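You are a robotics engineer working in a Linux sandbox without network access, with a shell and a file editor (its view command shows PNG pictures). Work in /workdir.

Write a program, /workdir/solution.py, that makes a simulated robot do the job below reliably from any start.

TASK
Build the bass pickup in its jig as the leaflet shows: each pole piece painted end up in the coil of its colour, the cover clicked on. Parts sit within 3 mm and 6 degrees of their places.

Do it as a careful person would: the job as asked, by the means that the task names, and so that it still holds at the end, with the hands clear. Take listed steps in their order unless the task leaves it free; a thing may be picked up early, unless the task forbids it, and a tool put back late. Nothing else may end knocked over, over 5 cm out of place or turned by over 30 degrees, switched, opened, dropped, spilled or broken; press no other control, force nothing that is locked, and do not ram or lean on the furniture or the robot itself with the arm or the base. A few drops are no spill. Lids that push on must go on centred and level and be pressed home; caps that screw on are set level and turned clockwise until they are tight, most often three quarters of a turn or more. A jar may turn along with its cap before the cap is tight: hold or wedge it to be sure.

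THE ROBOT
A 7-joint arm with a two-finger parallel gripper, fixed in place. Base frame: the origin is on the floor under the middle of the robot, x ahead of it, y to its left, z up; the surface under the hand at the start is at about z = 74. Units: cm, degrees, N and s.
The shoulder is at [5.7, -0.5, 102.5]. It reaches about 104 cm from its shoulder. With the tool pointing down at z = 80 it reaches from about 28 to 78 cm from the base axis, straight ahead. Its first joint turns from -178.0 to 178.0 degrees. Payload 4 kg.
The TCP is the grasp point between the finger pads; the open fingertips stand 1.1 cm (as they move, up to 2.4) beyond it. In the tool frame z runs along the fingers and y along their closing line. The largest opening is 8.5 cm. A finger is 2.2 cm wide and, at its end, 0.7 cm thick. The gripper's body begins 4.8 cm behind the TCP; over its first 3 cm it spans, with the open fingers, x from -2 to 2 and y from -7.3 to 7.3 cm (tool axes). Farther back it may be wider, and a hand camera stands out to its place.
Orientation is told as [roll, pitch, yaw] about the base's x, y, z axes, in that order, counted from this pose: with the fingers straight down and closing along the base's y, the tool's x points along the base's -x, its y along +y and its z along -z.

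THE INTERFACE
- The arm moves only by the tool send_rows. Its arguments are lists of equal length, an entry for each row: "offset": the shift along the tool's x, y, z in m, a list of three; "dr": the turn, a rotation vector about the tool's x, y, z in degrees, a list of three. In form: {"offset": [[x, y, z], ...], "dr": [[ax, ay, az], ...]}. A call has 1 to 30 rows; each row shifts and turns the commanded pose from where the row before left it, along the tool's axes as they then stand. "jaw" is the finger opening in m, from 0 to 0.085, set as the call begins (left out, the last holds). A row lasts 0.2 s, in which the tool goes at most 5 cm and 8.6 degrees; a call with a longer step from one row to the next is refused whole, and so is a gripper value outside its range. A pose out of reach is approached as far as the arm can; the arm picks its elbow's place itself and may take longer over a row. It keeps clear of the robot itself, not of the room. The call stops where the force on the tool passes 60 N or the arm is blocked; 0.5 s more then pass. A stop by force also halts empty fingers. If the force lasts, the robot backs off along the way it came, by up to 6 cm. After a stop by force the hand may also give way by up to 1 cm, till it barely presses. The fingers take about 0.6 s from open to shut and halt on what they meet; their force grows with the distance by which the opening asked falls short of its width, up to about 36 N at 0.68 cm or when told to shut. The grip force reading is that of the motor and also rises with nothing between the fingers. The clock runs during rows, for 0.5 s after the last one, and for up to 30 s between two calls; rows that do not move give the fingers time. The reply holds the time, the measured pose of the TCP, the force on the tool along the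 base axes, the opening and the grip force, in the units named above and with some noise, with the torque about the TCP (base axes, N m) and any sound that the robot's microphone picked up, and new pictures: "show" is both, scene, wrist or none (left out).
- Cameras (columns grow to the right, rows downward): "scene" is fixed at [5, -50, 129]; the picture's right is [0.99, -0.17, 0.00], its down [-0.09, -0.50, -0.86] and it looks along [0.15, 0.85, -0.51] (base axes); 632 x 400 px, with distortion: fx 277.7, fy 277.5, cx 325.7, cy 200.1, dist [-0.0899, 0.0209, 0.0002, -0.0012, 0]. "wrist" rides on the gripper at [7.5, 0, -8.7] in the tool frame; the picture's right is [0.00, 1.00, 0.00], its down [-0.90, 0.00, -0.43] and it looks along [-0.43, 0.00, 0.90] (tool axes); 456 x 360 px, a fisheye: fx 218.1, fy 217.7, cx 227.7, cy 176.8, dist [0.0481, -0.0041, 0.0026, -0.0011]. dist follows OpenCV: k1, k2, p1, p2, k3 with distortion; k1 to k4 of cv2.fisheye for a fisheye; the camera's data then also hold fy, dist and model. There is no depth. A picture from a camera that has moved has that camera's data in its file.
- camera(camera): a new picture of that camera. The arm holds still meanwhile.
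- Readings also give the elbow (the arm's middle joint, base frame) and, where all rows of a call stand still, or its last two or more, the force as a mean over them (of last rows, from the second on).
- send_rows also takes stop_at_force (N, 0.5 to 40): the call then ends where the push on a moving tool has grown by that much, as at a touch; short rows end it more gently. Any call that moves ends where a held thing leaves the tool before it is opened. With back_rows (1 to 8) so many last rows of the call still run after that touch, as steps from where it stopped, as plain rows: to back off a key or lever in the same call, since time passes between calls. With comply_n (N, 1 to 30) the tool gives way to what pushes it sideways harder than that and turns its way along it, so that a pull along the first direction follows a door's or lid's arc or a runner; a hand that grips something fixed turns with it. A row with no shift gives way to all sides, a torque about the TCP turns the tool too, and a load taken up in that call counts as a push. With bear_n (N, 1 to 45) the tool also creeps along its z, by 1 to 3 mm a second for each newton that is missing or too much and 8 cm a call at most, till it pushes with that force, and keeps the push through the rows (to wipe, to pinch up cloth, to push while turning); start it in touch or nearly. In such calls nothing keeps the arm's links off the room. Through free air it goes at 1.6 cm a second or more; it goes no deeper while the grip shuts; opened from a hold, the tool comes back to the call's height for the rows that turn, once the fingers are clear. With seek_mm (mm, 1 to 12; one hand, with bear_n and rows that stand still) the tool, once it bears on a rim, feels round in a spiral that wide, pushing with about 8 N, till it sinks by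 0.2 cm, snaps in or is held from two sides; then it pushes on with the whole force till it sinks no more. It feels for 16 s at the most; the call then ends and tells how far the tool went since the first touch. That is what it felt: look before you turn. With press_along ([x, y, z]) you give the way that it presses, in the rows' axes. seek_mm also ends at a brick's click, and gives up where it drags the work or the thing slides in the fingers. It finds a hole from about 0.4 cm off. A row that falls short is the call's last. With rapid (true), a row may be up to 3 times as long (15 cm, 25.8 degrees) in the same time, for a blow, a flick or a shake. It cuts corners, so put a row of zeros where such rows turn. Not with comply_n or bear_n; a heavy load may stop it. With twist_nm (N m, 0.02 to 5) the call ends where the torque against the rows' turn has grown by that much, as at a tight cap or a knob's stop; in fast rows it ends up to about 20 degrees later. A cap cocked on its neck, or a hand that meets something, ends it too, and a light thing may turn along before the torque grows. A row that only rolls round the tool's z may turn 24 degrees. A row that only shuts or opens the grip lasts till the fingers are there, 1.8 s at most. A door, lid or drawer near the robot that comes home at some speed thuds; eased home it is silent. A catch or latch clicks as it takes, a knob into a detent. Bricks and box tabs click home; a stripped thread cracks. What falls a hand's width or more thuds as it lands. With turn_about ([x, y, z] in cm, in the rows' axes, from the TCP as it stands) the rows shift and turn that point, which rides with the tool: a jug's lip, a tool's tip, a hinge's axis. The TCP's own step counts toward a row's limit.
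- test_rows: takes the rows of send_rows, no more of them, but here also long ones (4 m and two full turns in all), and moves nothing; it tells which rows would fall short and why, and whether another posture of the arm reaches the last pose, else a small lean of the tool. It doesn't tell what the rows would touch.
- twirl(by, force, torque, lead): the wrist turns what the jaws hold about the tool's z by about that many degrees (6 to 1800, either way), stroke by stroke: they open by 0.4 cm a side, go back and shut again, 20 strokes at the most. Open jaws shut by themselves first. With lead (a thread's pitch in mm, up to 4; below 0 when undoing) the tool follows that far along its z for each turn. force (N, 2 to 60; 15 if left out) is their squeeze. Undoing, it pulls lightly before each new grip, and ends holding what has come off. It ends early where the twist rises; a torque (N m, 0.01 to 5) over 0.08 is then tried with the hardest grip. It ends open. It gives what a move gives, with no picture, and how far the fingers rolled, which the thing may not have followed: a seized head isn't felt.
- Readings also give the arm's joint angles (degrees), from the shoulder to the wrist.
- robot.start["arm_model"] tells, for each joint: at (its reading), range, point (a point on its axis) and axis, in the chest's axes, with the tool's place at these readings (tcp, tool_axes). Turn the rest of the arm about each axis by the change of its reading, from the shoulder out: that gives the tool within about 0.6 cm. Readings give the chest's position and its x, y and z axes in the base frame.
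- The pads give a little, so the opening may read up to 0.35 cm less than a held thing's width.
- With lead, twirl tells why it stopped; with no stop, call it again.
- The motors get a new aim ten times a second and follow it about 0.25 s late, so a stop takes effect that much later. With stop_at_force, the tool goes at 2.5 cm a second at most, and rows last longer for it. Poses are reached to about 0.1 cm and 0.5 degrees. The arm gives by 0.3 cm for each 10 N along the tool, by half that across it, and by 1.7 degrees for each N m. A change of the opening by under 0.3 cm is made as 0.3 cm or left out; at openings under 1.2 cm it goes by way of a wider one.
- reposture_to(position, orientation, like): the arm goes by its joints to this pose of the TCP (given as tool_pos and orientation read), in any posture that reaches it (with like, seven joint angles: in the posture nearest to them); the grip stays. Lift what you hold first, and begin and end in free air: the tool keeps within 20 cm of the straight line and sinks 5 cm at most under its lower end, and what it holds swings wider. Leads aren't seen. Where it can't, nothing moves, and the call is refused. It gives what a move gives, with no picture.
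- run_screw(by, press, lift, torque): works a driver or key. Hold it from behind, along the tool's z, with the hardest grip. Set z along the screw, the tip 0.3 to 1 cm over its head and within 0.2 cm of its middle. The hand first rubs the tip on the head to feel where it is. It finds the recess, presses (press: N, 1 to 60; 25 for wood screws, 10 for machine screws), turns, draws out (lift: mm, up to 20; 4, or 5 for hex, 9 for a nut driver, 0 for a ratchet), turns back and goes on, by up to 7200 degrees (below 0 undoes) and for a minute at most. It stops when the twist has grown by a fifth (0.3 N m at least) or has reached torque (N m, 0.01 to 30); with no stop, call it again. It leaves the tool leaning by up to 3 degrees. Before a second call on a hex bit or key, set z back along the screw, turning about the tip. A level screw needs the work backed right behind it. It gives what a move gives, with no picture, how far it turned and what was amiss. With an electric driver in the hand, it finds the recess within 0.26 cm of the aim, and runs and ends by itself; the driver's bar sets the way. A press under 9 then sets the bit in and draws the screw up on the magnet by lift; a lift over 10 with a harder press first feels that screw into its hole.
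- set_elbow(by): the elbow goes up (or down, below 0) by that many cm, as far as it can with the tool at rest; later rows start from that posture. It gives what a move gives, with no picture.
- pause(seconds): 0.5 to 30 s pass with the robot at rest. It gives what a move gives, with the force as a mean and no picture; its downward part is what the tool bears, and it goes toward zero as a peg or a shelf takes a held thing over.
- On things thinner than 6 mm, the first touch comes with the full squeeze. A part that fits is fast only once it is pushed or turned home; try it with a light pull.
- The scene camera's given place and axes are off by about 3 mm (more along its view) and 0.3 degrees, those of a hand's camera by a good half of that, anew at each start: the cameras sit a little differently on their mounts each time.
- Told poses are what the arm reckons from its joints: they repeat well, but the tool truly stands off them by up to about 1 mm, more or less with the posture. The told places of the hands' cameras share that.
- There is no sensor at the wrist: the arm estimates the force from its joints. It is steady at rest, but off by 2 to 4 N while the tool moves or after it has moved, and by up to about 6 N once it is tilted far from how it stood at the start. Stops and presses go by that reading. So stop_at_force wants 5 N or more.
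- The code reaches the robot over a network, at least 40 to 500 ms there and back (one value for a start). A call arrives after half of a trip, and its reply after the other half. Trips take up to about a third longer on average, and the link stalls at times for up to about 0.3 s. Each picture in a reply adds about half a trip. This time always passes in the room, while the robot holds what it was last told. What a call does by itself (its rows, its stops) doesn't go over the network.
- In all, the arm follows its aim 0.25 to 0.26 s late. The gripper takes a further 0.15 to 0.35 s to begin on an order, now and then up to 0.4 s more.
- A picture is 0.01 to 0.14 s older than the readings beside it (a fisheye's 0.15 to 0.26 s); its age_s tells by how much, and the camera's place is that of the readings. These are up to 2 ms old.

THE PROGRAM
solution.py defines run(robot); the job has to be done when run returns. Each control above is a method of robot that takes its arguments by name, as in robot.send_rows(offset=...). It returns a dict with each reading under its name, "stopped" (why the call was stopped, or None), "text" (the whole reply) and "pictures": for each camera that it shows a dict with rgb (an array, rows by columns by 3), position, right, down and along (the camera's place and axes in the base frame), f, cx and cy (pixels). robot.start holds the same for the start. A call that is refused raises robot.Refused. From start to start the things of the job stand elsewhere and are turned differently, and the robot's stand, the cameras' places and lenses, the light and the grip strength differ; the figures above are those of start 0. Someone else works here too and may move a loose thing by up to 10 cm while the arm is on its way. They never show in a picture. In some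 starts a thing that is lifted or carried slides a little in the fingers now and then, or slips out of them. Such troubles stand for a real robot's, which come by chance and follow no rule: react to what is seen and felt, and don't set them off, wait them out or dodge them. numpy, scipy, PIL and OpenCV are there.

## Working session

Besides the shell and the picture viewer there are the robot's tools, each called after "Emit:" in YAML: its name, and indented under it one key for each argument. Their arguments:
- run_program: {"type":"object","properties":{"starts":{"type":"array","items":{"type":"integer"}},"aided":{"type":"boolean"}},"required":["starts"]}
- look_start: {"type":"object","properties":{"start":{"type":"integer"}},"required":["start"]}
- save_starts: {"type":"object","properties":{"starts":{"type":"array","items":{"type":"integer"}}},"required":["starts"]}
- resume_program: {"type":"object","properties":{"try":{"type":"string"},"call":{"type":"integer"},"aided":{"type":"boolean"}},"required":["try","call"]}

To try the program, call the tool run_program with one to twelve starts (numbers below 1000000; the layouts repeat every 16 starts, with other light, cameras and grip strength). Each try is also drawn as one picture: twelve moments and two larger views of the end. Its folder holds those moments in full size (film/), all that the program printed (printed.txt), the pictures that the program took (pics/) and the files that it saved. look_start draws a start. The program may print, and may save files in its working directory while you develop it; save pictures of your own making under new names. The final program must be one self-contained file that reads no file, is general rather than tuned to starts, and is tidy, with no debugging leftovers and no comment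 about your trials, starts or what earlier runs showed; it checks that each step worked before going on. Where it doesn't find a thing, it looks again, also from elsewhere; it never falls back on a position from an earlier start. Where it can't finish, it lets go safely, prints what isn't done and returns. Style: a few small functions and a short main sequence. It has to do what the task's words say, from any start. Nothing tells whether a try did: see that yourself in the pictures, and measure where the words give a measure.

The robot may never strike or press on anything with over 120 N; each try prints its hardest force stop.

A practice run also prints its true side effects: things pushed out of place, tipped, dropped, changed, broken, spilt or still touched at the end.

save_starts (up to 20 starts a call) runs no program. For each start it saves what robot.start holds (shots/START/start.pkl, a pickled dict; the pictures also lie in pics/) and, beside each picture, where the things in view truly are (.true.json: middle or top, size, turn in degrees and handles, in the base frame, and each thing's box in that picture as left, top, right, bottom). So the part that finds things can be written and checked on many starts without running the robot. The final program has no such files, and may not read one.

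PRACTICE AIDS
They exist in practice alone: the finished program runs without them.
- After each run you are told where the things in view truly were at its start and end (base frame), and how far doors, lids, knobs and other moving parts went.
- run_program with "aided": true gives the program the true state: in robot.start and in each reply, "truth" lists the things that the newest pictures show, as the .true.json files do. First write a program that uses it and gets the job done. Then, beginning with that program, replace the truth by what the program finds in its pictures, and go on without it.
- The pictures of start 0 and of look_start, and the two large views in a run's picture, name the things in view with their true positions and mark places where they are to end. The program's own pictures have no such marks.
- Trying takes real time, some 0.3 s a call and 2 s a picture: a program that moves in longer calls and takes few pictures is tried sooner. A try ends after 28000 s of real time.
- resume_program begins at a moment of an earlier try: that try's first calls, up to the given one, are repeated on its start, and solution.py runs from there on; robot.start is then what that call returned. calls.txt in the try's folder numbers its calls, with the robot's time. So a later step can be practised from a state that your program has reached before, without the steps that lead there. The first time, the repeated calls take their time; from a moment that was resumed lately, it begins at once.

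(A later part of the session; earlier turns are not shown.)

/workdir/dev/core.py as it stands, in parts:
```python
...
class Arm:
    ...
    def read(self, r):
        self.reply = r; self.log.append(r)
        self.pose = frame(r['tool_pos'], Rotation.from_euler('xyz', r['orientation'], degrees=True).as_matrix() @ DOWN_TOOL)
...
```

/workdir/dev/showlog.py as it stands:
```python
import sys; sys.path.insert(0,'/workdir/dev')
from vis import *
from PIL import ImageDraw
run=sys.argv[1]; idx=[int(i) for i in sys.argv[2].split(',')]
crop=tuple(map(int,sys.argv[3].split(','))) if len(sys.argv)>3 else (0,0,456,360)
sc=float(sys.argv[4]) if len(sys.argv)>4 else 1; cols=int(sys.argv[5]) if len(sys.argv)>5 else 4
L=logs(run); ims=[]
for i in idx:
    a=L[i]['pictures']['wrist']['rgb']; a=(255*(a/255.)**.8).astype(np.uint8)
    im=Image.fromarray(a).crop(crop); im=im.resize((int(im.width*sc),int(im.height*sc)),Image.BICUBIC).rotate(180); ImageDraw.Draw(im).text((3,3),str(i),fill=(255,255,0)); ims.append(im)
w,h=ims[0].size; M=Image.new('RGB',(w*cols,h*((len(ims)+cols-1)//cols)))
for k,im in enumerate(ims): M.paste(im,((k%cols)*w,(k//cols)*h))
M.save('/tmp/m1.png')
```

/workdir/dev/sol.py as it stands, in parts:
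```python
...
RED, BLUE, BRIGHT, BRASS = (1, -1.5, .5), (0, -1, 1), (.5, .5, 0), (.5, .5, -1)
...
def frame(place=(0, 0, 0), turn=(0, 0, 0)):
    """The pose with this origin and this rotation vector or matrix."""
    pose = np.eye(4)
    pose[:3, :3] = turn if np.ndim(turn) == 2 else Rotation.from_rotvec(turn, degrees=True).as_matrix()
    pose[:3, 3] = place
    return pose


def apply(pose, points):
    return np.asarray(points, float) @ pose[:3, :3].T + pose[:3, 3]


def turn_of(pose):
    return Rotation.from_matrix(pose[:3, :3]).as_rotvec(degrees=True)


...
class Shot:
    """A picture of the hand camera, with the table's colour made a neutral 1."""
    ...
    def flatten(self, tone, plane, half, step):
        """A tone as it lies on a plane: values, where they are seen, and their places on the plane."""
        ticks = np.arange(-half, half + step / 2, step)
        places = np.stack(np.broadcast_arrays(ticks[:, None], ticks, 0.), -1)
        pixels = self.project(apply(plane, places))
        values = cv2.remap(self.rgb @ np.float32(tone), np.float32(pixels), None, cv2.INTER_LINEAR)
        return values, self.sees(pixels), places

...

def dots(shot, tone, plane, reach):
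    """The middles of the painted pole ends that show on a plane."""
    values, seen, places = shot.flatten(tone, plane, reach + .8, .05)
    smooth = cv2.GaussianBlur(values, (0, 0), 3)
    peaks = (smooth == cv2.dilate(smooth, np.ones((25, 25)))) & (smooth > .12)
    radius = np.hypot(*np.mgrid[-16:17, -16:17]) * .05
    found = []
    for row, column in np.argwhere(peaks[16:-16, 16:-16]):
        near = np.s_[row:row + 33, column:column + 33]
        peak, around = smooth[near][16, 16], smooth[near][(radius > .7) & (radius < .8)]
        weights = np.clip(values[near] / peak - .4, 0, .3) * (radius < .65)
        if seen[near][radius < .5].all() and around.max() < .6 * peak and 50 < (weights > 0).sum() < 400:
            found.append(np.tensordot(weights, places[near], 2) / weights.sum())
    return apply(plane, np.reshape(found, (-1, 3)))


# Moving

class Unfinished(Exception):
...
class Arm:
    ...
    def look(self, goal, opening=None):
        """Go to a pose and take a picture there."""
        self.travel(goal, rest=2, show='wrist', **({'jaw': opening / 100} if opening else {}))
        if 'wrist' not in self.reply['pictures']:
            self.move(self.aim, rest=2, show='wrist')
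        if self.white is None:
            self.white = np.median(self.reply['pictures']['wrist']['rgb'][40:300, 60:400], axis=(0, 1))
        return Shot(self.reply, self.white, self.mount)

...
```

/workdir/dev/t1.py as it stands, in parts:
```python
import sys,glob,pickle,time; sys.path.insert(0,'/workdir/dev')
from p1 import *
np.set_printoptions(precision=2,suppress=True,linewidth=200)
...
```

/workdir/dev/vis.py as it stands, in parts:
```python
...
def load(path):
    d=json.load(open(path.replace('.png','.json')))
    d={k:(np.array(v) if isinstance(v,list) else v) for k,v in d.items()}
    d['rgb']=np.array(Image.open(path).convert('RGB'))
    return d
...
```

```bash
cd /workdir; d=$(ls -d runs/* | tail -1); echo $d; wc -l $d/trace.txt; grep -v "^[0-9]* look<view\|^[0-9]* look<overview" $d/trace.txt | cut -c1-230 | head -90
```

```text
runs/012_start7
191 runs/012_start7/trace.txt
    measure_rack pole rack -> (61.10 9.05 75.30 yaw 90.0 tilt 0.0)
    fit base plate -> (61.02 -12.00 76.91 yaw 89.7 tilt 0.0) 1.00
    fit blue coil -> (59.53 -32.47 76.28 yaw 93.8 tilt 0.9) 0.99
    fit blue coil -> (59.52 -32.50 76.25 yaw 93.8 tilt 0.7) 0.98
    plan_grip blue coil -> (59.54 -32.49 78.02 yaw -86.2 tilt 0.7) 3.32
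14 look<pick_loose<mount_coil  [59.52, -32.59, 83.3] [0.6, 0.4, 93.5] F [0.0, 1.7, -0.6] w 8.53 t 47.5
15 look<pick_loose<mount_coil P [59.59, -32.5, 80.56] [0.6, 0.4, 93.6] F [1.1, 1.0, 0.7] w 3.35 t 49.2
    fit blue coil -> (59.53 -32.49 76.28 yaw 93.7 tilt 0.3) 0.99
16 close_on<pick_loose<mount_coil  [59.56, -32.47, 78.08] [0.6, 0.3, 93.6] F [1.4, 1.0, -0.5] w 3.35 t 51.7
17 jaws<close_on<pick_loose  [59.5, -32.49, 78.09] [0.2, 0.0, 93.7] F [2.0, 1.0, -0.5] w 2.12 t 53.4
    close_on  -> True
    pick_loose blue coil -> (0.00 -0.03 1.81 yaw -180.0 tilt 0.1)
18 carry_in<mount_coil  [59.58, -32.52, 80.61] [0.2, 0.1, 93.7] F [-0.2, 1.7, -2.9] w 2.12 t 54.6
19 look<carry_in<mount_coil  [59.52, -32.52, 83.3] [0.3, 0.1, 93.7] F [0.9, 1.6, -1.2] w 2.12 t 55.4
20 look<carry_in<mount_coil  [62.05, -12.09, 83.37] [-0.1, 0.1, 89.7] F [0.9, 1.0, -1.1] w 2.12 t 57.2
21 look<carry_in<mount_coil P [62.13, -12.03, 82.4] [-0.1, -0.1, 89.6] F [0.4, 1.3, 0.3] w 2.12 t 58.4
    fit blue coil -> (62.16 -12.06 80.66 yaw 89.7 tilt 0.9) 0.93
22 insert<carry_in<mount_coil  [62.1, -12.05, 81.46] [-0.7, -0.5, 89.6] F [1.0, 0.7, -0.7] w 2.12 t 59.5
23 insert<carry_in<mount_coil  [62.1, -12.02, 80.64] [-0.7, -0.5, 89.6] F [0.0, 1.2, 0.8] w 2.12 t 62.7
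    insert  -> True
    carry_in blue coil -> True
24 jaws<let_go<mount_coil  [62.1, -12.03, 80.64] [-0.7, -0.5, 89.6] F [0.0, 1.3, 1.2] w 3.04 t 64.5
25 let_go<mount_coil  [62.11, -11.96, 82.66] [-0.7, -0.5, 89.6] F [0.7, 0.8, -1.6] w 3.04 t 65.7
    fit blue coil -> (62.13 -12.02 78.34 yaw -90.6 tilt 1.0) 1.00
    inspect blue coil -> True
    mount_coil blue coil -> None
    fit red coil -> (53.52 -31.46 76.25 yaw 85.8 tilt 0.5) 0.99
    fit red coil -> (53.50 -31.48 76.21 yaw 85.8 tilt 0.4) 1.00
    plan_grip red coil -> (53.51 -31.48 77.98 yaw -94.2 tilt 0.4) 3.32
32 look<pick_loose<mount_coil  [53.51, -31.5, 83.31] [0.5, 0.2, 85.7] F [0.5, 2.0, 0.5] w 8.48 t 79.1
33 look<pick_loose<mount_coil P [53.53, -31.44, 80.51] [0.5, 0.1, 85.8] F [0.6, 0.2, -0.3] w 3.32 t 80.8
    fit red coil -> (53.53 -31.48 76.25 yaw 85.8 tilt 0.3) 1.00
34 close_on<pick_loose<mount_coil  [53.59, -31.43, 78.01] [0.6, 0.1, 85.8] F [0.6, 0.2, -0.8] w 3.32 t 83.2
35 jaws<close_on<pick_loose  [53.58, -31.43, 78.02] [0.1, 0.1, 85.8] F [1.2, -0.2, -0.4] w 2.08 t 85.0
    close_on  -> True
    pick_loose red coil -> (0.05 0.05 1.77 yaw -180.0 tilt 0.3)
36 carry_in<mount_coil  [53.54, -31.47, 80.56] [0.1, 0.1, 85.8] F [0.3, 0.9, -0.7] w 2.08 t 86.2
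37 look<carry_in<mount_coil  [53.53, -31.4, 83.27] [0.3, 0.0, 85.8] F [0.3, 0.5, -1.5] w 2.08 t 87.0
38 look<carry_in<mount_coil  [59.94, -11.99, 83.27] [0.2, 0.5, 89.4] F [1.1, 1.7, -0.8] w 2.08 t 88.8
39 look<carry_in<mount_coil P [59.94, -11.91, 82.29] [0.1, 0.3, 89.5] F [1.5, 1.2, 0.6] w 2.08 t 90.0
    fit red coil -> (59.95 -12.00 80.58 yaw 89.6 tilt 1.4) 0.87
40 insert<carry_in<mount_coil  [59.9, -11.87, 81.38] [0.9, -0.8, 89.5] F [1.8, 1.2, 0.6] w 2.08 t 91.0
41 insert<carry_in<mount_coil  [59.91, -11.9, 80.77] [0.9, -0.8, 89.5] F [1.3, 2.2, 0.9] w 2.08 t 94.7 stopped in row 13: the force on the tool changed by as much as was asked; the commanded pose now lies on the r
    insert  -> True
    carry_in red coil -> True
42 jaws<let_go<mount_coil  [59.91, -11.9, 80.77] [0.9, -0.8, 89.5] F [1.5, 2.1, 0.2] w 3.04 t 96.5
43 let_go<mount_coil  [59.88, -11.93, 82.78] [0.9, -0.8, 89.5] F [1.6, 1.5, 0.3] w 3.04 t 97.7
    fit red coil -> (59.87 -11.92 78.30 yaw -90.9 tilt 1.4) 0.90
    inspect red coil -> True
    mount_coil red coil -> None
    fit blue coil -> (62.17 -11.98 78.39 yaw -90.6 tilt 2.6) 1.00
    inspect blue coil -> True
48 look<pick_pole<set_pole  [58.11, 7.11, 83.21] [0.0, -0.2, 179.8] F [0.8, 1.3, -1.2] w 8.53 t 106.8
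49 look<pick_pole<set_pole P [58.03, 7.08, 81.0] [0.0, -0.1, 179.8] F [1.0, 0.7, -0.2] w 2.44 t 108.5
50 close_on<pick_pole<set_pole  [58.01, 7.12, 78.48] [0.0, -0.1, 179.8] F [3.1, 0.4, 0.5] w 2.44 t 111.0
51 jaws<close_on<pick_pole  [58.02, 7.11, 78.51] [0.1, -0.1, 179.8] F [3.1, 0.0, 0.8] w 0.96 t 112.8
    close_on  -> True
    pick_pole blue coil -> (0.03 0.00 1.61 yaw -0.2 tilt 0.1)
52 set_pole  [58.06, 7.12, 81.01] [0.0, -0.1, 179.8] F [1.4, 2.1, -0.6] w 0.96 t 113.9
53 look<set_pole  [58.09, 7.09, 83.24] [0.0, -0.1, 179.8] F [0.8, 0.8, -0.4] w 0.96 t 114.7
54 look<set_pole  [62.19, -9.06, 83.27] [-0.1, -0.1, 179.8] F [1.0, 2.0, -1.9] w 0.96 t 116.3
55 look<set_pole P [62.19, -9.06, 82.93] [0.0, -0.1, 179.8] F [1.0, 1.4, -1.2] w 0.96 t 117.5
56 insert<set_pole  [62.21, -9.07, 82.33] [0.1, -0.1, 179.8] F [0.2, 1.2, -0.9] w 0.96 t 118.5
57 insert<set_pole  [62.14, -9.05, 81.3] [0.0, -0.1, 179.8] F [0.5, 0.6, 0.1] w 0.96 t 122.3
    insert  -> True
58 jaws<let_go<set_pole  [62.14, -9.04, 81.3] [0.0, -0.1, 179.8] F [0.4, 0.5, 0.1] w 1.93 t 124.1
59 let_go<set_pole  [62.24, -9.1, 83.41] [0.1, 0.0, 179.8] F [0.7, 1.5, -0.2] w 1.93 t 125.3
    set_pole blue coil -> None
    fit blue coil -> (62.15 -11.99 78.34 yaw -90.4 tilt 3.2) 0.92
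    inspect blue coil -> True
62 look<pick_pole<set_pole  [58.06, 11.05, 83.19] [0.2, -0.3, 179.7] F [0.9, 1.3, -1.3] w 8.53 t 129.9
63 look<pick_pole<set_pole P [58.05, 11.08, 80.99] [0.1, 0.0, 179.8] F [1.1, 1.4, 0.9] w 2.4 t 131.6
64 close_on<pick_pole<set_pole  [58.06, 11.1, 78.47] [0.1, -0.1, 179.8] F [2.1, 1.5, 1.2] w 2.4 t 134.1
65 jaws<close_on<pick_pole  [58.06, 11.1, 78.46] [0.1, -0.1, 179.8] F [2.0, 1.7, 1.3] w 0.96 t 136.0
    close_on  -> True
    pick_pole blue coil -> (-0.01 0.00 1.56 yaw -0.2 tilt 0.1)
66 set_pole  [58.02, 11.11, 80.98] [0.1, -0.1, 179.7] F [0.0, 0.6, -0.6] w 0.96 t 137.2
67 look<set_pole  [58.04, 11.12, 83.23] [0.1, 0.0, 179.7] F [1.7, 0.9, -0.9] w 0.96 t 138.0
68 look<set_pole  [62.2, -10.96, 83.26] [0.0, -0.1, 179.8] F [1.6, 0.2, -0.6] w 0.96 t 139.8
69 look<set_pole P [62.19, -11.01, 82.92] [0.1, -0.1, 179.8] F [0.8, 0.6, 0.1] w 0.96 t 141.0
70 insert<set_pole  [62.14, -11.0, 82.24] [0.1, -0.1, 179.8] F [1.2, 1.5, 0.0] w 0.96 t 142.0
71 insert<set_pole  [62.17, -11.0, 81.34] [0.1, -0.1, 179.8] F [0.6, 0.4, 1.5] w 0.96 t 145.8
    insert  -> True
72 jaws<let_go<set_pole  [62.18, -11.05, 81.27] [0.2, -0.1, 179.8] F [1.2, -0.7, 1.9] w 1.88 t 147.4
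73 let_go<set_pole  [62.15, -11.03, 83.37] [0.1, 0.0, 179.8] F [1.8, 0.2, -1.2] w 1.88 t 148.6
    set_pole blue coil -> None
    fit blue coil -> (62.16 -11.90 78.36 yaw -90.2 tilt 2.0) 0.85
    inspect blue coil -> True
76 look<pick_pole<set_pole  [64.04, 3.01, 83.23] [0.0, -0.4, 179.8] F [-0.2, 1.0, -0.2] w 8.48 t 153.6
77 look<pick_pole<set_pole P [63.96, 2.99, 81.0] [0.1, -0.3, 179.8] F [0.9, 2.3, -0.7] w 2.36 t 155.3
```

```bash
cd /workdir; ls runs | tail -3; d=$(ls -d runs/* | tail -1); grep -v "^[0-9]* look<view\|^[0-9]* look<overview" $d/trace.txt | cut -c1-200 | tail -32; grep "look<view<pick_pole" $d/trace.txt | cut -c1-120 | tail -4
```

```text
010_start18
011_start18
012_start7
98 insert<set_pole  [62.27, -14.68, 82.16] [0.2, -0.1, 179.7] F [1.6, 1.9, -0.3] w 0.96 t 189.8
99 insert<set_pole  [62.27, -14.75, 81.19] [0.3, -0.1, 179.7] F [1.4, -0.1, 0.9] w 0.96 t 193.5
    insert  -> True
100 jaws<let_go<set_pole  [62.28, -14.72, 81.18] [0.4, -0.1, 179.7] F [0.2, 0.5, 0.6] w 1.88 t 195.3
101 let_go<set_pole  [62.25, -14.64, 83.16] [0.3, -0.1, 179.7] F [1.2, 1.4, -2.1] w 1.93 t 196.5
    set_pole blue coil -> None
    fit red coil -> (59.89 -11.91 78.38 yaw -90.9 tilt 0.8) 0.99
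    inspect red coil -> True
104 look<pick_pole<set_pole  [58.05, 3.09, 83.14] [0.0, -0.2, -179.8] F [0.7, 0.7, -1.2] w 8.53 t 201.7
105 look<pick_pole<set_pole P [57.99, 3.11, 80.96] [0.1, 0.1, -179.9] F [1.3, 1.6, 0.3] w 2.36 t 203.4
    pick_pole red coil -> None
    fit red coil -> (59.89 -11.89 78.31 yaw -90.8 tilt 1.2) 0.97
    inspect red coil -> True
109 look<pick_pole<set_pole  [64.08, 7.05, 83.11] [0.2, -0.1, -180.0] F [-0.3, 1.1, 0.7] w 8.53 t 209.7
110 look<pick_pole<set_pole P [64.12, 7.09, 81.0] [0.2, 0.1, -180.0] F [1.6, 0.5, 0.1] w 2.36 t 211.4
    pick_pole red coil -> None
    fit red coil -> (59.92 -11.89 78.36 yaw -90.7 tilt 1.7) 0.97
    inspect red coil -> True
114 look<pick_pole<set_pole  [64.1, 7.1, 83.13] [0.2, -0.2, 179.8] F [-0.5, 0.4, -0.7] w 8.53 t 218.0
115 look<pick_pole<set_pole P [64.05, 7.11, 80.96] [0.1, 0.0, 179.8] F [1.7, 1.0, 0.6] w 2.44 t 219.7
    pick_pole red coil -> None
    fit red coil -> (59.92 -11.88 78.36 yaw -90.9 tilt 0.8) 0.97
    inspect red coil -> True
119 look<pick_pole<set_pole  [58.09, 3.12, 83.17] [0.0, 0.1, 180.0] F [0.0, 1.1, 0.3] w 8.53 t 226.2
120 look<pick_pole<set_pole P [58.09, 3.1, 81.03] [0.1, -0.1, 179.9] F [0.8, 1.2, 0.5] w 2.4 t 227.9
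    pick_pole red coil -> None
    fit red coil -> (59.91 -11.86 78.36 yaw -90.8 tilt 0.5) 0.97
    inspect red coil -> True
124 look<pick_pole<set_pole  [64.24, 7.1, 83.22] [0.2, -0.4, -180.0] F [0.3, 1.3, -1.2] w 8.53 t 234.1
125 look<pick_pole<set_pole P [64.2, 7.15, 80.99] [0.2, 0.0, 180.0] F [1.2, 1.4, 1.0] w 2.36 t 235.8
    pick_pole red coil -> None
126   [64.15, 7.15, 88.99] [0.2, 0.0, -180.0] F [0.9, 0.4, 0.0] w 2.36 t 237.0
108 look<view<pick_pole P [56.25, 9.13, 83.24] [0.2, 0.1, -179.9] F [1.2, 0.5, -0.6] w 8.53 t 208.4
113 look<view<pick_pole P [56.26, 9.16, 83.28] [0.3, 0.0, 179.8] F [1.9, 0.9, -0.5] w 8.53 t 216.8
118 look<view<pick_pole P [56.24, 9.23, 83.3] [0.1, 0.1, 179.9] F [-0.6, 0.4, -0.5] w 8.53 t 225.1
123 look<view<pick_pole P [56.24, 9.26, 83.34] [0.2, -0.2, -180.0] F [0.9, 0.8, -1.0] w 8.53 t 232.8
```

```bash
cd /workdir; d=runs/012_start7; grep "look<view<pick_pole P" $d/trace.txt | cut -c1-90; python3 dev/showlog.py 012_start7 49,55,77,97,105,110,115,120 178,170,278,280 3.4 4; head -c 600 $d/calls.txt | head -3
```

```text
47 look<view<pick_pole P [56.13, 9.16, 83.39] [0.1, -0.1, 179.8] F [-0.5, 0.0, -0.2] w 8.5
61 look<view<pick_pole P [56.14, 9.15, 83.34] [0.2, -0.1, 179.8] F [-0.3, 1.5, 0.3] w 8.53
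75 look<view<pick_pole P [56.12, 9.13, 83.3] [0.2, -0.2, 179.8] F [1.5, 0.6, -1.0] w 8.48 
89 look<view<pick_pole P [56.13, 9.12, 83.32] [0.1, 0.0, 179.8] F [1.7, 1.9, 0.2] w 8.53 t
103 look<view<pick_pole P [56.19, 9.08, 83.2] [0.2, -0.1, -179.9] F [1.3, 2.0, 0.1] w 8.53
108 look<view<pick_pole P [56.25, 9.13, 83.24] [0.2, 0.1, -179.9] F [1.2, 0.5, -0.6] w 8.5
113 look<view<pick_pole P [56.26, 9.16, 83.28] [0.3, 0.0, 179.8] F [1.9, 0.9, -0.5] w 8.53
118 look<view<pick_pole P [56.24, 9.23, 83.3] [0.1, 0.1, 179.9] F [-0.6, 0.4, -0.5] w 8.53
123 look<view<pick_pole P [56.24, 9.26, 83.34] [0.2, -0.2, -180.0] F [0.9, 0.8, -1.0] w 8.
1 6.2 s send_rows
2 8.7 s send_rows
3 11.1 s send_rows
```

View /tmp/m1.png

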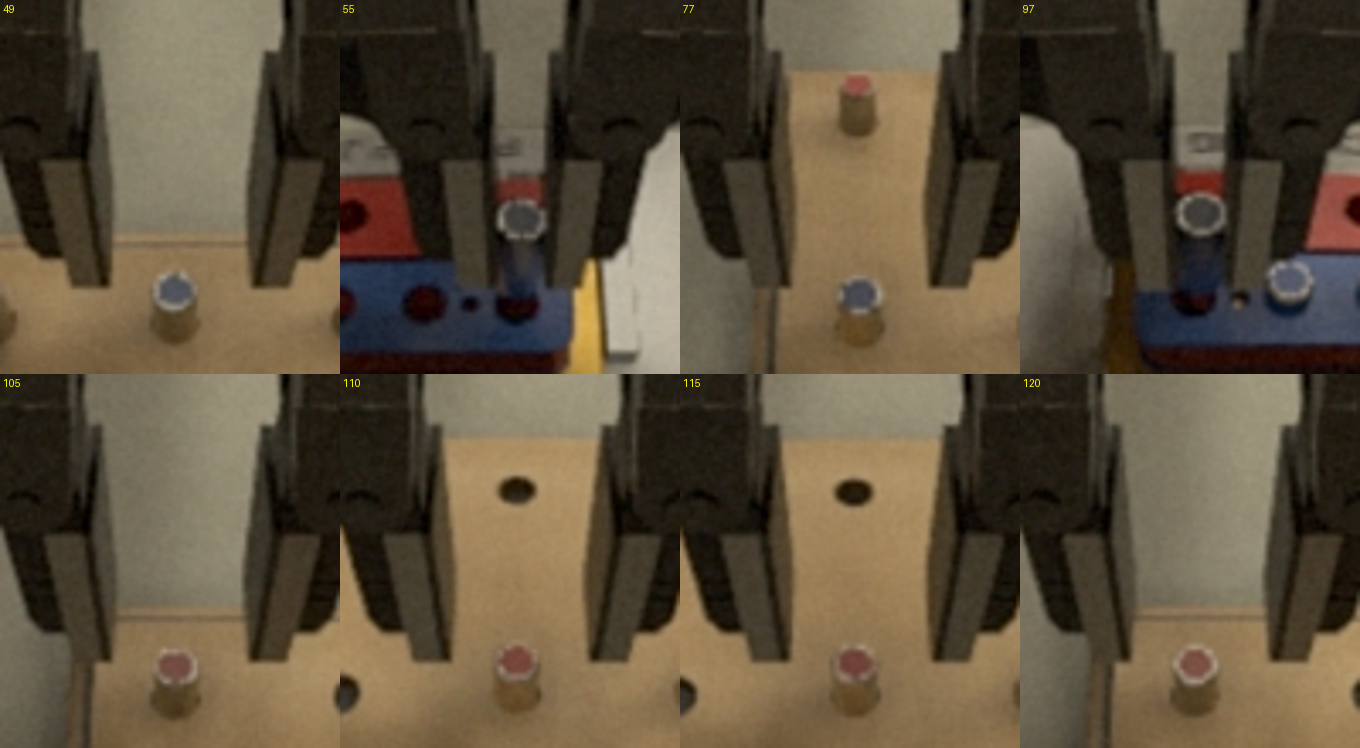

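```bash
cd /workdir/dev; cat > ed.py <<'E'
def sub(old,new,path='/workdir/dev/sol.py'):
    s=open(path).read(); assert s.count(old)==1,(s.count(old),old); open(path,'w').write(s.replace(old,new))
def func(name,new,path='/workdir/dev/sol.py'):
    import ast
    s=open(path).read(); lines=s.split('\n')
    n=[n for n in ast.walk(ast.parse(s)) if isinstance(n,(ast.FunctionDef,ast.ClassDef)) and n.name==name]; assert len(n)==1,(name,len(n)); n=n[0]
    first=min([n.lineno]+[d.lineno for d in n.decorator_list])
    body=new.strip('\n').split('\n') if new.strip() else []
    lines[first-1:n.end_lineno+(0 if body else 2 if n.col_offset==0 else 1)]=body
    open(path,'w').write('\n'.join(lines))
E
python3 - <<'E'
from ed import *
func('dots','''
def dots(shot, tone, plane, reach):
    """The middles of the painted pole ends that show on a plane."""
    values, seen, places = shot.flatten(tone, plane, reach + .8, .05)
    smooth = cv2.GaussianBlur(values, (0, 0), 2)
    peaks = (smooth == cv2.dilate(smooth, np.ones((25, 25)))) & (smooth > .04)
    radius = np.hypot(*np.mgrid[-16:17, -16:17]) * .05
    found = []
    for row, column in np.argwhere(peaks[16:-16, 16:-16]):
        near = np.s_[row:row + 33, column:column + 33]
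        around = smooth[near][(radius > .7) & (radius < .8)]
        peak, ground = smooth[near][16, 16], np.median(around)
        if peak - ground > .08 and around.max() < .6 * peak + .4 * ground and seen[near][radius < .5].all():
            weights = np.clip((values[near] - ground) / (peak - ground) - .4, 0, .3) * (radius < .7)
            if 70 < (weights > 0).sum() < 400:
                found.append(np.tensordot(weights, places[near], 2) / weights.sum())
    return apply(plane, np.reshape(found, (-1, 3)))
''')
sub('''        if self.white is None:
''','''        drift = inv(self.aim) @ self.pose
        self.aim = self.aim @ frame(.4 * drift[:3, 3], .4 * turn_of(drift))
        if self.white is None:
''')
E
sed -i 's/^from p1 import \*/from sol import */' t1.py; python3 t2.py | cut -c1-110; cat > /tmp/a.py <<'E'
from t1 import *
L=pickle.load(open('/workdir/runs/012_start7/log.pkl','rb'))
white=np.median(L[3]['pictures']['wrist']['rgb'][40:300,60:400],axis=(0,1))
for i in (49,63,77,91,105,110,115,120,125):
    s=Shot(L[i],white,frame((.153,.085,-.066),(-.14,.222,-.059))); p=frame((*L[i]['tool_pos'][:2],76.9))
    print(i,[(dots(s,t,p,.6)-p[:3,3]).round(2).tolist() for t in (RED,BLUE)],[s.flatten(t,p,.2,.1)[0].mean().round(2) for t in (RED,BLUE)],[s.flatten(t,p@frame((.8,0,0)),.2,.1)[0].mean().round(2) for t in (RED,BLUE)])
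E
PYTHONPATH=. python3 /tmp/a.py; ../mk
```

```text
16 [ 0.1   0.14  0.13 -0.    0.21 -0.3 ] rms 0.12 38 RRRRBBBB [ 0.04 -0.04] [3.59 6.69] [-0.01  0.01 -0.03  0.
17 [-0.03 -0.06  0.1  -0.18  0.02 -0.06] rms 0.21 40 RRRRBBBB [-0.03 -0.02] [3.61 6.7 ] [-0.01  0.    0.   -0.
18 [ 0.03 -0.02 -0.12  0.07 -0.22  0.46] rms 0.66 38 RRRRBBBB [-0.01 -0.08] [3.63 6.71] [ 0.07  0.01  0.36  0.
19 [-0.04  0.12  0.08 -0.02  0.09  0.23] rms 0.21 42 RRRRBBBB [0.11 0.01] [3.6  6.69] [ 0.   -0.   -0.1  -0.1 
20 [-0.08 -0.02  0.06 -0.16  0.21 -0.2 ] rms 0.21 38 RRRRBBBB [-0.01  0.08] [3.59 6.68] [ 0.03  0.01 -0.11 -0.
21 [-0.01 -0.07  0.19 -0.07  0.19  0.05] rms 0.25 37 RRRRBBBB [ 0.07 -0.01] [3.61 6.72] [ 0.02  0.04 -0.2  -0.
22 [-0.05 -0.02 -0.06 -0.16  0.2  -0.16] rms 0.17 38 RRRRBBBB [-0.09 -0.11] [3.59 6.67] [ 0.02 -0.02 -0.   -0.
23 [-0.07  0.14  0.13 -0.13  0.19  0.02] rms 0.28 40 RRRRBBBB [-0.23  0.05] [3.6  6.69] [ 0.04  0.06 -0.18  0.
24 [ 0.11  0.07  0.17 -0.1   0.27  0.  ] rms 0.19 39 RRRRBBBB [-0.03 -0.05] [3.58 6.65] [ 0.02  0.01 -0.08 -0.
25 [ 0.01  0.25 -0.08 -0.16  0.04  0.11] rms 0.21 39 RRRRBBBB [0.02 0.04] [3.59 6.68] [ 0.02  0.03 -0.    0.04
26 [-0.06  0.18 -0.25 -0.1   0.11 -0.08] rms 0.13 39 RRRRBBBB [-0.04 -0.05] [3.6  6.69] [ 0.    0.03 -0.02  0.
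27 [ 0.    0.05 -0.13 -0.09  0.1  -0.06] rms 0.22 40 RRRRBBBB [0.02 0.04] [3.59 6.67] [-0.02  0.02 -0.09 -0.03
28 [ 0.12 -0.07  0.07  0.03  0.03 -0.18] rms 0.14 39 RRRRBBBB [ 0.05 -0.1 ] [3.59 6.68] [-0.01  0.   -0.01  0.
29 [-0.01  0.14 -0.11  0.02  0.01  0.05] rms 0.16 38 RRRRBBBB [-0.04 -0.  ] [3.59 6.68] [-0.   -0.01  0.05  0.
30 [-0.11 -0.03  0.21  0.09  0.03  0.2 ] rms 0.18 38 RRRRRBBB [-0.   -0.07] [3.58 6.67] [-0.    0.03 -0.18 -0.
31 [-0.11 -0.11  0.2  -0.04  0.07  0.22] rms 0.18 39 RRRRBBBB [-0.03 -0.04] [3.61 6.71] [ 0.02  0.03 -0.04  0.Traceback (most recent call last):
  File "/tmp/a.py", line 1, in <module>
    from t1 import *
  File "/workdir/dev/t1.py", line 2, in <module>
    from sol import *
  File "/workdir/dev/sol.py", line 9, in <module>
    import cv2
ModuleNotFoundError: No module named 'cv2'
```

Emit:
run_program:
  starts: [7]
  aided: true

```text
start 7: the program ran to its end; ended at 392 s after 207 calls; force stops 0; side effects: none; picture: runs/013_start7/film.png
truly, at the start (base frame, cm): red pickup coil middle [53.5, -31.5, 75.5], turned -94.0 degrees; blue pickup coil middle [59.5, -32.5, 75.5], turned -86.0 degrees; pickup cover middle [67.0, -32.0, 75.6], turned -95.0 degrees; pickup base plate middle [61.0, -12.0, 77.2], turned -90.0 degrees; pickup jig middle [61.0, -12.0, 75.6], turned -90.0 degrees; pole rack middle [61.0, 9.0, 74.7], turned -90.0 degrees; coil board middle [61.0, -32.0, 74.4], turned -90.0 degrees
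truly, at the end (base frame, cm): red pickup coil middle [59.9, -12.0, 77.6], turned -90.0 degrees; red tipped pole piece middle [59.9, -11.0, 77.9], turned -90.0 degrees; red tipped pole piece middle [59.9, -9.1, 77.9], turned -90.0 degrees; red tipped pole piece middle [59.9, -14.9, 77.9], turned -90.0 degrees; red tipped pole piece middle [59.9, -12.9, 77.9], turned -91.0 degrees; blue pickup coil middle [62.2, -12.0, 77.6], turned -91.0 degrees; blue tipped pole piece middle [62.2, -11.0, 77.9], turned -91.0 degrees; blue tipped pole piece middle [62.2, -9.1, 77.9], turned -90.0 degrees; blue tipped pole piece middle [62.1, -14.9, 77.9], turned -90.0 degrees; blue tipped pole piece middle [62.1, -12.9, 77.9], turned -90.0 degrees; pickup cover middle [61.0, -12.0, 77.8], turned -90.0 degrees; pickup base plate middle [61.0, -12.0, 77.2], turned -90.0 degrees; pickup jig middle [61.0, -12.0, 75.6], turned -90.0 degrees; pole rack middle [61.0, 9.0, 74.7], turned -90.0 degrees; pickup leaflet middle [84.8, -19.6, 87.3], turned -87.0 degrees; coil board middle [61.0, -32.0, 74.4], turned -90.0 degrees
seeks 1 sounds [] [(25, 'close_on', 'the force on the tool change')] cpu 12
```

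```bash
cd /workdir; d=runs/013_start7; grep -v "^[0-9]* look<view\|^[0-9]* look<overview" $d/trace.txt | cut -c1-330 | tail -30; grep -B8 -A14 "^25 " $d/trace.txt | cut -c1-250; grep -B3 "first touch" $d/trace.txt | cut -c1-250
```

```text
186 look<pick_loose<mount_cover  [67.15, -31.94, 83.32] [0.4, 0.2, 83.7] F [0.8, 0.9, -0.1] w 8.48 t 349.3
187 look<pick_loose<mount_cover P [67.17, -31.99, 80.08] [0.5, 0.2, 83.8] F [2.4, 0.2, 0.5] w 6.28 t 350.5
    fit cover -> (67.15 -31.95 76.52 yaw 83.7 tilt 0.2) 0.99
188 close_on<pick_loose<mount_cover  [67.16, -31.95, 77.7] [0.0, 0.2, 83.8] F [0.2, 0.5, 0.5] w 6.28 t 352.7
189 jaws<close_on<pick_loose  [67.11, -31.95, 77.8] [-0.2, 0.3, 83.7] F [0.7, 0.0, 0.2] w 5.08 t 354.5
    close_on  -> True
    pick_loose cover -> (-0.01 -0.04 1.28 yaw -180.0 tilt 0.3)
190 carry_in<mount_cover  [67.11, -32.01, 80.27] [-0.2, 0.3, 83.7] F [2.1, 0.2, -1.8] w 5.08 t 355.7
191 look<carry_in<mount_cover  [67.08, -32.0, 83.2] [0.0, 0.2, 83.7] F [0.6, 0.4, -1.4] w 5.08 t 356.5
192 look<carry_in<mount_cover  [60.93, -11.87, 83.29] [0.2, 0.2, 89.8] F [1.1, 2.5, -0.5] w 5.08 t 358.4
193 look<carry_in<mount_cover P [60.94, -11.9, 82.49] [-0.2, 0.3, 89.8] F [0.8, 0.2, -0.2] w 5.08 t 359.6
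    fit cover -> (60.97 -11.97 81.17 yaw 89.4 tilt 0.4) 0.85
194 insert<carry_in<mount_cover  [60.97, -11.89, 81.64] [-0.1, -0.1, 90.2] F [1.5, 1.0, 0.0] w 5.08 t 360.7
195 insert<carry_in<mount_cover  [60.99, -11.89, 80.14] [-0.2, -0.1, 90.1] F [1.8, -0.1, 0.9] w 5.08 t 366.3
    insert  -> True
    carry_in cover -> True
196 jaws<let_go<mount_cover  [60.99, -11.89, 80.14] [-0.2, -0.1, 90.1] F [1.2, -0.1, 1.2] w 6.0 t 368.1
197 let_go<mount_cover  [60.97, -11.9, 82.18] [-0.2, -0.1, 90.1] F [0.3, 0.7, 0.2] w 6.0 t 369.3
    fit cover -> (61.00 -11.89 78.59 yaw -90.1 tilt 0.9) 0.73
    inspect cover -> True
200 press_cover<mount_cover  [60.99, -11.96, 83.24] [0.3, 0.0, 179.6] F [1.4, 2.0, -0.4] w 8.53 t 374.8
201 press_cover<mount_cover  [60.96, -11.96, 81.61] [0.3, 0.0, 179.5] F [1.3, 1.6, 1.2] w 7.6 t 376.0
202 press_cover<mount_cover  [60.99, -11.97, 80.27] [0.3, 0.0, 179.5] F [1.4, 0.5, 1.1] w 7.6 t 379.2
203 press_cover<mount_cover  [61.08, -12.04, 79.79] [-0.1, 0.5, 179.5] F [-14.3, 1.7, 45.0] w 8.08 t 385.0 heard: snap
204 press_cover<mount_cover  [61.22, -12.08, 79.84] [0.1, 0.8, 179.5] F [0.5, 0.4, -0.1] w 8.53 t 385.9 stopped in row 2: the held thing left the tool; the commanded pose is now the measured one
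    press_cover  -> None
    fit cover -> (61.05 -11.94 78.49 yaw -90.0 tilt 0.7) 0.79
    inspect cover -> True
    mount_cover  -> None
207   [61.03, -6.43, 92.21] [0.0, -0.1, 90.0] F [-0.1, 0.8, -0.5] w 8.53 t 391.6
    fit blue coil -> (61.93 -35.13 76.22 yaw 92.4 tilt 0.5) 0.99
21 look<view<measure_loose  [58.54, -32.29, 83.28] [0.0, 0.1, -179.8] F [0.0, 1.1, -0.7] w 8.48 t 57.5
22 look<view<measure_loose P [52.9, -35.24, 83.21] [0.0, -0.1, 179.9] F [1.0, 1.3, -0.3] w 8.48 t 58.9
    fit blue coil -> (61.91 -35.15 76.15 yaw 92.4 tilt 0.4) 0.99
    plan_grip blue coil -> (61.70 -35.15 77.91 yaw -87.6 tilt 5.0) 3.32
23 look<pick_loose<mount_coil  [61.5, -35.11, 83.33] [-4.8, 0.2, 92.3] F [0.0, 0.8, 0.2] w 8.48 t 63.0
24 look<pick_loose<mount_coil P [61.47, -35.15, 80.41] [-4.8, 0.2, 92.3] F [0.3, 1.3, -0.2] w 3.28 t 64.7
    fit blue coil -> (61.92 -35.14 76.18 yaw 92.4 tilt 0.3) 0.99
25 close_on<pick_loose<mount_coil  [61.77, -35.18, 78.57] [-5.8, 0.6, 92.3] F [1.1, 1.2, 1.9] w 3.32 t 67.6 stopped in row 9: the force on the tool changed by as much as was asked; the commanded pose now lies on the ro
26 close_on<pick_loose<mount_coil  [61.37, -35.1, 80.32] [-4.9, -0.1, 92.3] F [2.0, 0.8, 0.0] w 3.28 t 68.5
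    close_on  -> False
    pick_loose blue coil -> None
27 look<view<measure_loose  [61.33, -35.18, 83.23] [-4.9, -0.1, 92.4] F [1.1, 0.7, -1.1] w 3.28 t 69.3
28 look<view<measure_loose  [60.79, -35.06, 83.14] [-0.4, -0.7, -179.8] F [1.2, 0.8, -0.9] w 3.28 t 72.5
29 look<view<measure_loose P [60.82, -35.02, 82.99] [-0.4, -0.7, -179.9] F [0.6, 2.1, -0.5] w 8.53 t 74.2
    fit blue coil -> (61.94 -35.14 76.20 yaw 92.7 tilt 0.7) 1.00
30 look<view<measure_loose  [60.82, -35.01, 83.25] [-0.4, -0.7, -179.9] F [1.1, 2.2, -1.1] w 8.53 t 75.1
31 look<view<measure_loose  [52.87, -35.29, 83.28] [-0.3, -0.1, -179.9] F [1.4, -0.7, -0.5] w 8.53 t 76.2
32 look<view<measure_loose P [52.88, -35.38, 83.16] [-0.3, -0.2, -179.9] F [1.6, 0.2, 0.4] w 8.53 t 77.4
    fit blue coil -> (61.90 -35.17 76.11 yaw 92.4 tilt 0.3) 0.95
    plan_grip blue coil -> (62.00 -37.38 77.87 yaw -87.6 tilt 5.0) 2.82
33 look<pick_loose<mount_coil  [52.89, -35.37, 83.29] [-0.3, -0.2, -179.9] F [1.5, 0.7, 0.4] w 8.53 t 79.1
34 look<pick_loose<mount_coil  [62.04, -37.53, 83.33] [0.6, -5.0, 92.4] F [0.0, 1.6, -0.9] w 8.53 t 82.3
    fit red coil -> (59.74 -11.98 80.71 yaw 89.8 tilt 1.2) 0.86
62 insert<carry_in<mount_coil  [59.85, -11.82, 81.21] [0.9, -1.2, 90.0] F [-0.1, 0.5, -0.3] w 2.08 t 127.8
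63 insert<carry_in<mount_coil  [59.87, -11.82, 81.08] [0.9, -1.1, 90.0] F [-1.1, 1.0, 0.2] w 2.08 t 130.0 stopped in row 8: the force on the tool changed by as much as was asked; the commanded pose now lies on the ro
64 insert<carry_in<mount_coil  [59.74, -11.9, 80.72] [-0.4, -1.0, 89.9] F [1.5, 1.3, 1.2] w 2.08 t 137.9 the tool went since the first touch: [-0.13, -0.06, -0.35] stopped in row 3: it sank and bears again, or is held from two sides; the commanded po
```

View /workdir/runs/013_start7/film.png

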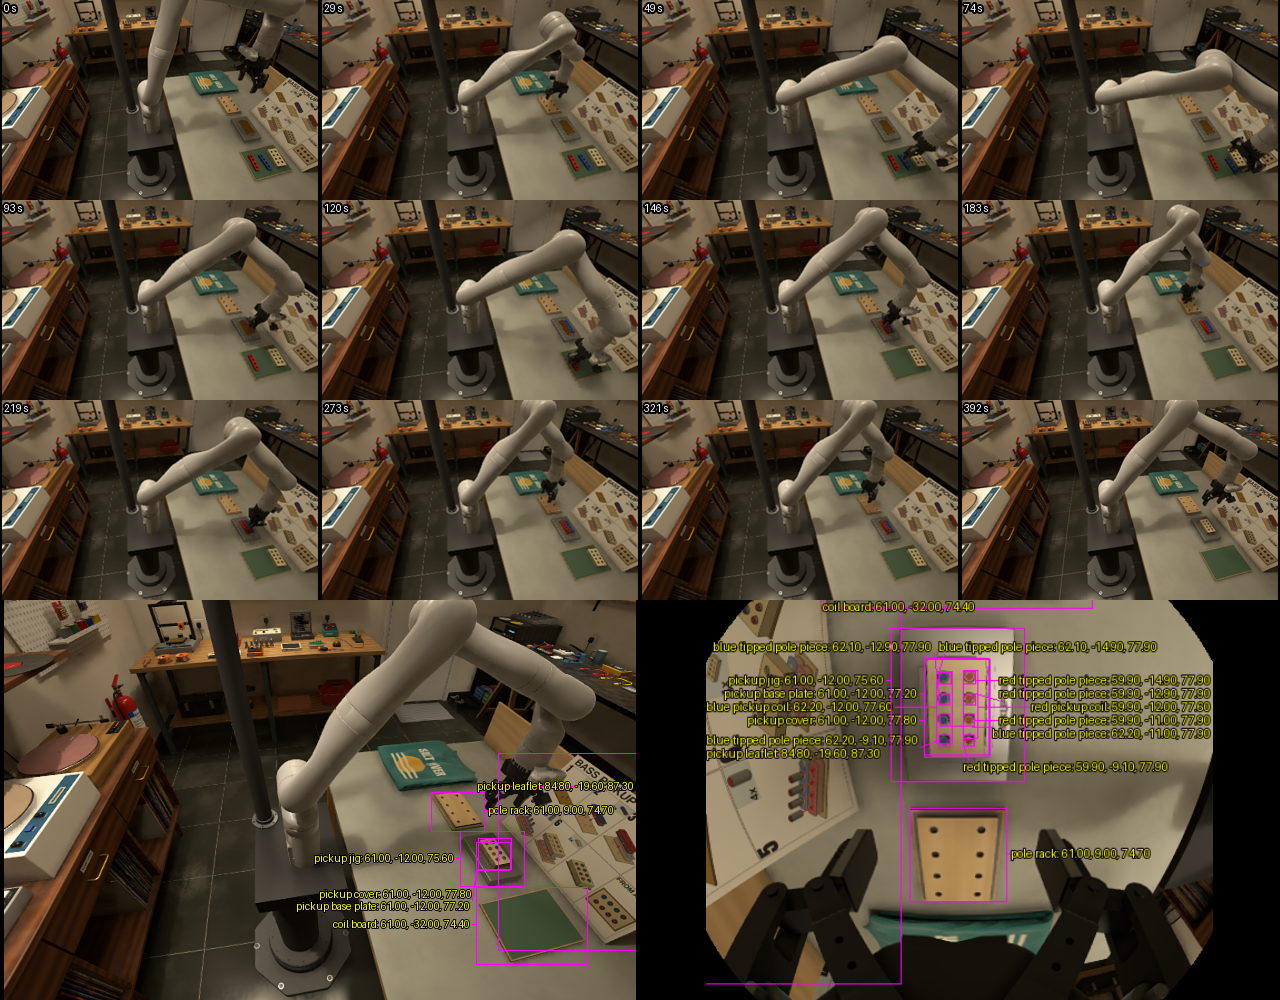

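```bash
cd /workdir; d=runs/013_start7; sed -n '14,34p' $d/trace.txt | cut -c1-170; grep -A22 "^34 " $d/trace.txt | cut -c1-190; python3 - <<'E'
import pickle
L=pickle.load(open('/workdir/runs/013_start7/log.pkl','rb'))
last={}
for i,r in enumerate(L[:70]):
    for t in r.get('truth',[]):
        if 'coil' in t['name'] or 'cover' in t['name']:
            v=(t['centre'],t.get('yaw'),t.get('tilt'))
            if last.get(t['name'])!=v: print(i,t['name'],v); last[t['name']]=v
print({k:v for k,v in L[203].items() if k not in('truth','pictures','text')})
E
```

```text
    fit blue coil -> (59.53 -32.48 76.19 yaw 94.1 tilt 1.2) 1.00
12 look<view<measure_loose  [58.6, -31.84, 83.32] [0.1, -0.2, 180.0] F [0.1, 1.0, -1.0] w 8.53 t 41.5
13 look<view<measure_loose  [50.48, -32.75, 83.22] [0.0, 0.0, -180.0] F [-0.1, 1.2, -1.1] w 8.53 t 42.8
14 look<view<measure_loose P [50.53, -32.8, 83.18] [0.1, 0.0, -180.0] F [0.0, 1.2, -0.3] w 8.53 t 44.0
    fit blue coil -> (59.50 -32.52 76.14 yaw 93.8 tilt 0.7) 0.97
    plan_grip blue coil -> (59.52 -32.51 77.91 yaw -86.2 tilt 0.7) 3.32
15 look<pick_loose<mount_coil  [50.53, -32.79, 83.29] [0.1, 0.0, -180.0] F [-0.6, 1.4, 0.6] w 8.53 t 45.8
16 look<pick_loose<mount_coil  [59.56, -32.54, 83.32] [0.5, 0.3, 94.0] F [0.5, 1.6, -0.4] w 8.53 t 48.9
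17 look<pick_loose<mount_coil P [59.55, -32.49, 80.38] [0.3, 0.2, 93.8] F [0.6, 1.0, 0.2] w 3.35 t 50.7
    fit blue coil -> (59.43 -32.36 76.16 yaw 91.7 tilt 1.0) 0.16
    pick_loose blue coil -> None
18 look<view<measure_loose  [59.52, -32.53, 83.24] [0.4, 0.2, 93.8] F [0.9, 2.2, -0.1] w 3.35 t 51.7
19 look<view<measure_loose  [58.48, -32.3, 83.35] [0.0, 0.0, -179.7] F [0.6, 0.4, -0.2] w 3.35 t 54.9
20 look<view<measure_loose P [58.51, -32.28, 83.21] [0.0, 0.1, -179.8] F [0.0, 0.7, -0.5] w 8.48 t 56.5
    fit blue coil -> (61.93 -35.13 76.22 yaw 92.4 tilt 0.5) 0.99
21 look<view<measure_loose  [58.54, -32.29, 83.28] [0.0, 0.1, -179.8] F [0.0, 1.1, -0.7] w 8.48 t 57.5
22 look<view<measure_loose P [52.9, -35.24, 83.21] [0.0, -0.1, 179.9] F [1.0, 1.3, -0.3] w 8.48 t 58.9
    fit blue coil -> (61.91 -35.15 76.15 yaw 92.4 tilt 0.4) 0.99
    plan_grip blue coil -> (61.70 -35.15 77.91 yaw -87.6 tilt 5.0) 3.32
23 look<pick_loose<mount_coil  [61.5, -35.11, 83.33] [-4.8, 0.2, 92.3] F [0.0, 0.8, 0.2] w 8.48 t 63.0
24 look<pick_loose<mount_coil P [61.47, -35.15, 80.41] [-4.8, 0.2, 92.3] F [0.3, 1.3, -0.2] w 3.28 t 64.7
34 look<pick_loose<mount_coil  [62.04, -37.53, 83.33] [0.6, -5.0, 92.4] F [0.0, 1.6, -0.9] w 8.53 t 82.3
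35 look<pick_loose<mount_coil P [62.02, -37.54, 80.28] [0.6, -5.3, 92.3] F [0.2, 1.2, -0.2] w 2.88 t 83.5
    fit blue coil -> (61.96 -35.08 76.16 yaw 92.5 tilt 0.4) 0.99
36 close_on<pick_loose<mount_coil  [62.08, -37.34, 78.22] [0.2, -5.1, 92.8] F [-0.7, 0.7, 5.4] w 2.84 t 86.1
37 jaws<close_on<pick_loose  [62.17, -37.29, 78.19] [-0.1, -5.1, 92.9] F [0.4, 2.0, 4.3] w 2.12 t 87.9
    close_on  -> True
    pick_loose blue coil -> (-2.03 0.10 2.22 yaw -179.6 tilt 5.0)
38 carry_in<mount_coil  [62.08, -37.47, 80.41] [0.2, -5.1, 92.8] F [0.5, 1.6, -1.7] w 2.12 t 89.0
39 look<carry_in<mount_coil  [62.06, -37.53, 83.3] [0.3, -5.0, 92.7] F [1.2, 0.8, 0.0] w 2.12 t 89.9
40 look<carry_in<mount_coil  [62.11, -14.18, 83.25] [-0.2, -4.9, 90.4] F [1.9, 0.4, 0.6] w 2.12 t 91.7
41 look<carry_in<mount_coil P [62.2, -14.11, 82.52] [-0.3, -5.1, 90.5] F [1.8, 0.3, 0.4] w 2.12 t 92.9
    fit blue coil -> (62.21 -11.90 80.45 yaw 91.0 tilt 0.3) 0.90
42 insert<carry_in<mount_coil  [62.06, -14.09, 81.64] [-0.3, -5.1, 89.5] F [1.5, 0.7, 0.0] w 2.12 t 94.0
43 insert<carry_in<mount_coil  [62.07, -14.21, 80.85] [-0.3, -5.1, 89.5] F [1.5, 1.4, 0.0] w 2.12 t 97.2
    insert  -> True
    carry_in blue coil -> True
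44 jaws<let_go<mount_coil  [62.07, -14.2, 80.85] [-0.3, -5.1, 89.5] F [1.1, 1.5, 0.7] w 3.04 t 99.0
45 let_go<mount_coil  [62.04, -14.2, 82.88] [-0.3, -5.0, 89.5] F [-0.7, 2.2, -1.2] w 3.04 t 100.2
46 look<view<inspect  [62.04, -14.2, 83.22] [-0.3, -5.0, 89.5] F [0.7, 2.1, -1.5] w 3.04 t 100.9
47 look<view<inspect P [62.1, -6.47, 83.69] [-0.2, 0.3, 89.9] F [1.1, 2.2, 1.0] w 8.53 t 102.8
    fit blue coil -> (62.17 -11.96 78.26 yaw -90.0 tilt 1.3) 1.00
    inspect blue coil -> True
    mount_coil blue coil -> None
0 red pickup coil ([53.5, -31.5, 75.5], -94.0, 0)
0 blue pickup coil ([59.5, -32.5, 75.5], -86.0, 0)
0 pickup cover ([67.0, -32.0, 75.6], -95.0, 0)
0 coil board ([61.0, -32.0, 74.4], -90.0, 0)
17 blue pickup coil ([61.9, -35.2, 75.5], -87.0, 0)
25 pickup cover ([67.1, -32.0, 75.7], -95.0, 1)
26 pickup cover ([67.1, -32.0, 75.6], -95.0, 0)
37 blue pickup coil ([62.0, -35.1, 75.5], -86.0, 0)
37 pickup cover ([67.1, -32.0, 75.6], -96.0, 0)
38 blue pickup coil ([61.9, -35.3, 77.7], -86.0, 0)
39 blue pickup coil ([61.9, -35.4, 80.6], -86.0, 0)
40 blue pickup coil ([62.1, -12.0, 80.5], -89.0, 0)
41 blue pickup coil ([62.2, -12.0, 79.8], -89.0, 0)
42 blue pickup coil ([62.1, -11.9, 78.9], -90.0, 0)
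43 blue pickup coil ([62.1, -12.0, 78.1], -90.0, 0)
44 blue pickup coil ([62.1, -12.0, 77.6], -90.0, 0)
57 red pickup coil ([53.4, -31.5, 75.5], -94.0, 0)
58 red pickup coil ([53.4, -31.5, 78.0], -94.0, 0)
59 red pickup coil ([53.4, -31.4, 80.8], -94.0, 0)
60 red pickup coil ([59.8, -12.0, 80.9], -90.0, 1)
61 red pickup coil ([59.7, -11.9, 79.8], -90.0, 1)
62 red pickup coil ([59.8, -11.9, 78.8], -90.0, 2)
63 red pickup coil ([59.8, -11.9, 78.7], -90.0, 2)
64 red pickup coil ([59.8, -12.0, 78.3], -90.0, 1)
65 red pickup coil ([59.9, -11.8, 79.6], -90.0, 2)
66 red pickup coil ([59.8, -12.0, 79.0], -90.0, 1)
67 red pickup coil ([59.8, -12.0, 78.3], -90.0, 1)
68 red pickup coil ([59.8, -12.0, 77.6], -90.0, 0)
{'stopped': None, 'time': 385.0, 'tool_pos': [61.08, -12.04, 79.79], 'orientation': [-0.1, 0.5, 179.5], 'ft_force': [-14.3, 1.7, 45.0], 'mean force': [-12.48, 1.86, 40.22], 'moment': [0.49, 0.57, -0.02], 'width': 8.08, 'finger_force': 24.8, 'joint angles': [-19.3, 49.7, -12.4, 79.2, 11.7, 51.9, 3.5], 'elbow': [36.0, -11.1, 129.8], "joints allow a turn about the tool's z of": [230.0, -200.0], 'chest position': [-0.12, 0.01, 102.48], 'chest axes': [[1.0, 0.0, 0.0013], [0.0, 1.0, -0.0002], [-0.0013, 0.0002, 1.0]], 'heard': 'snap', 'tag': 'press_cover<mount_cover'}
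```

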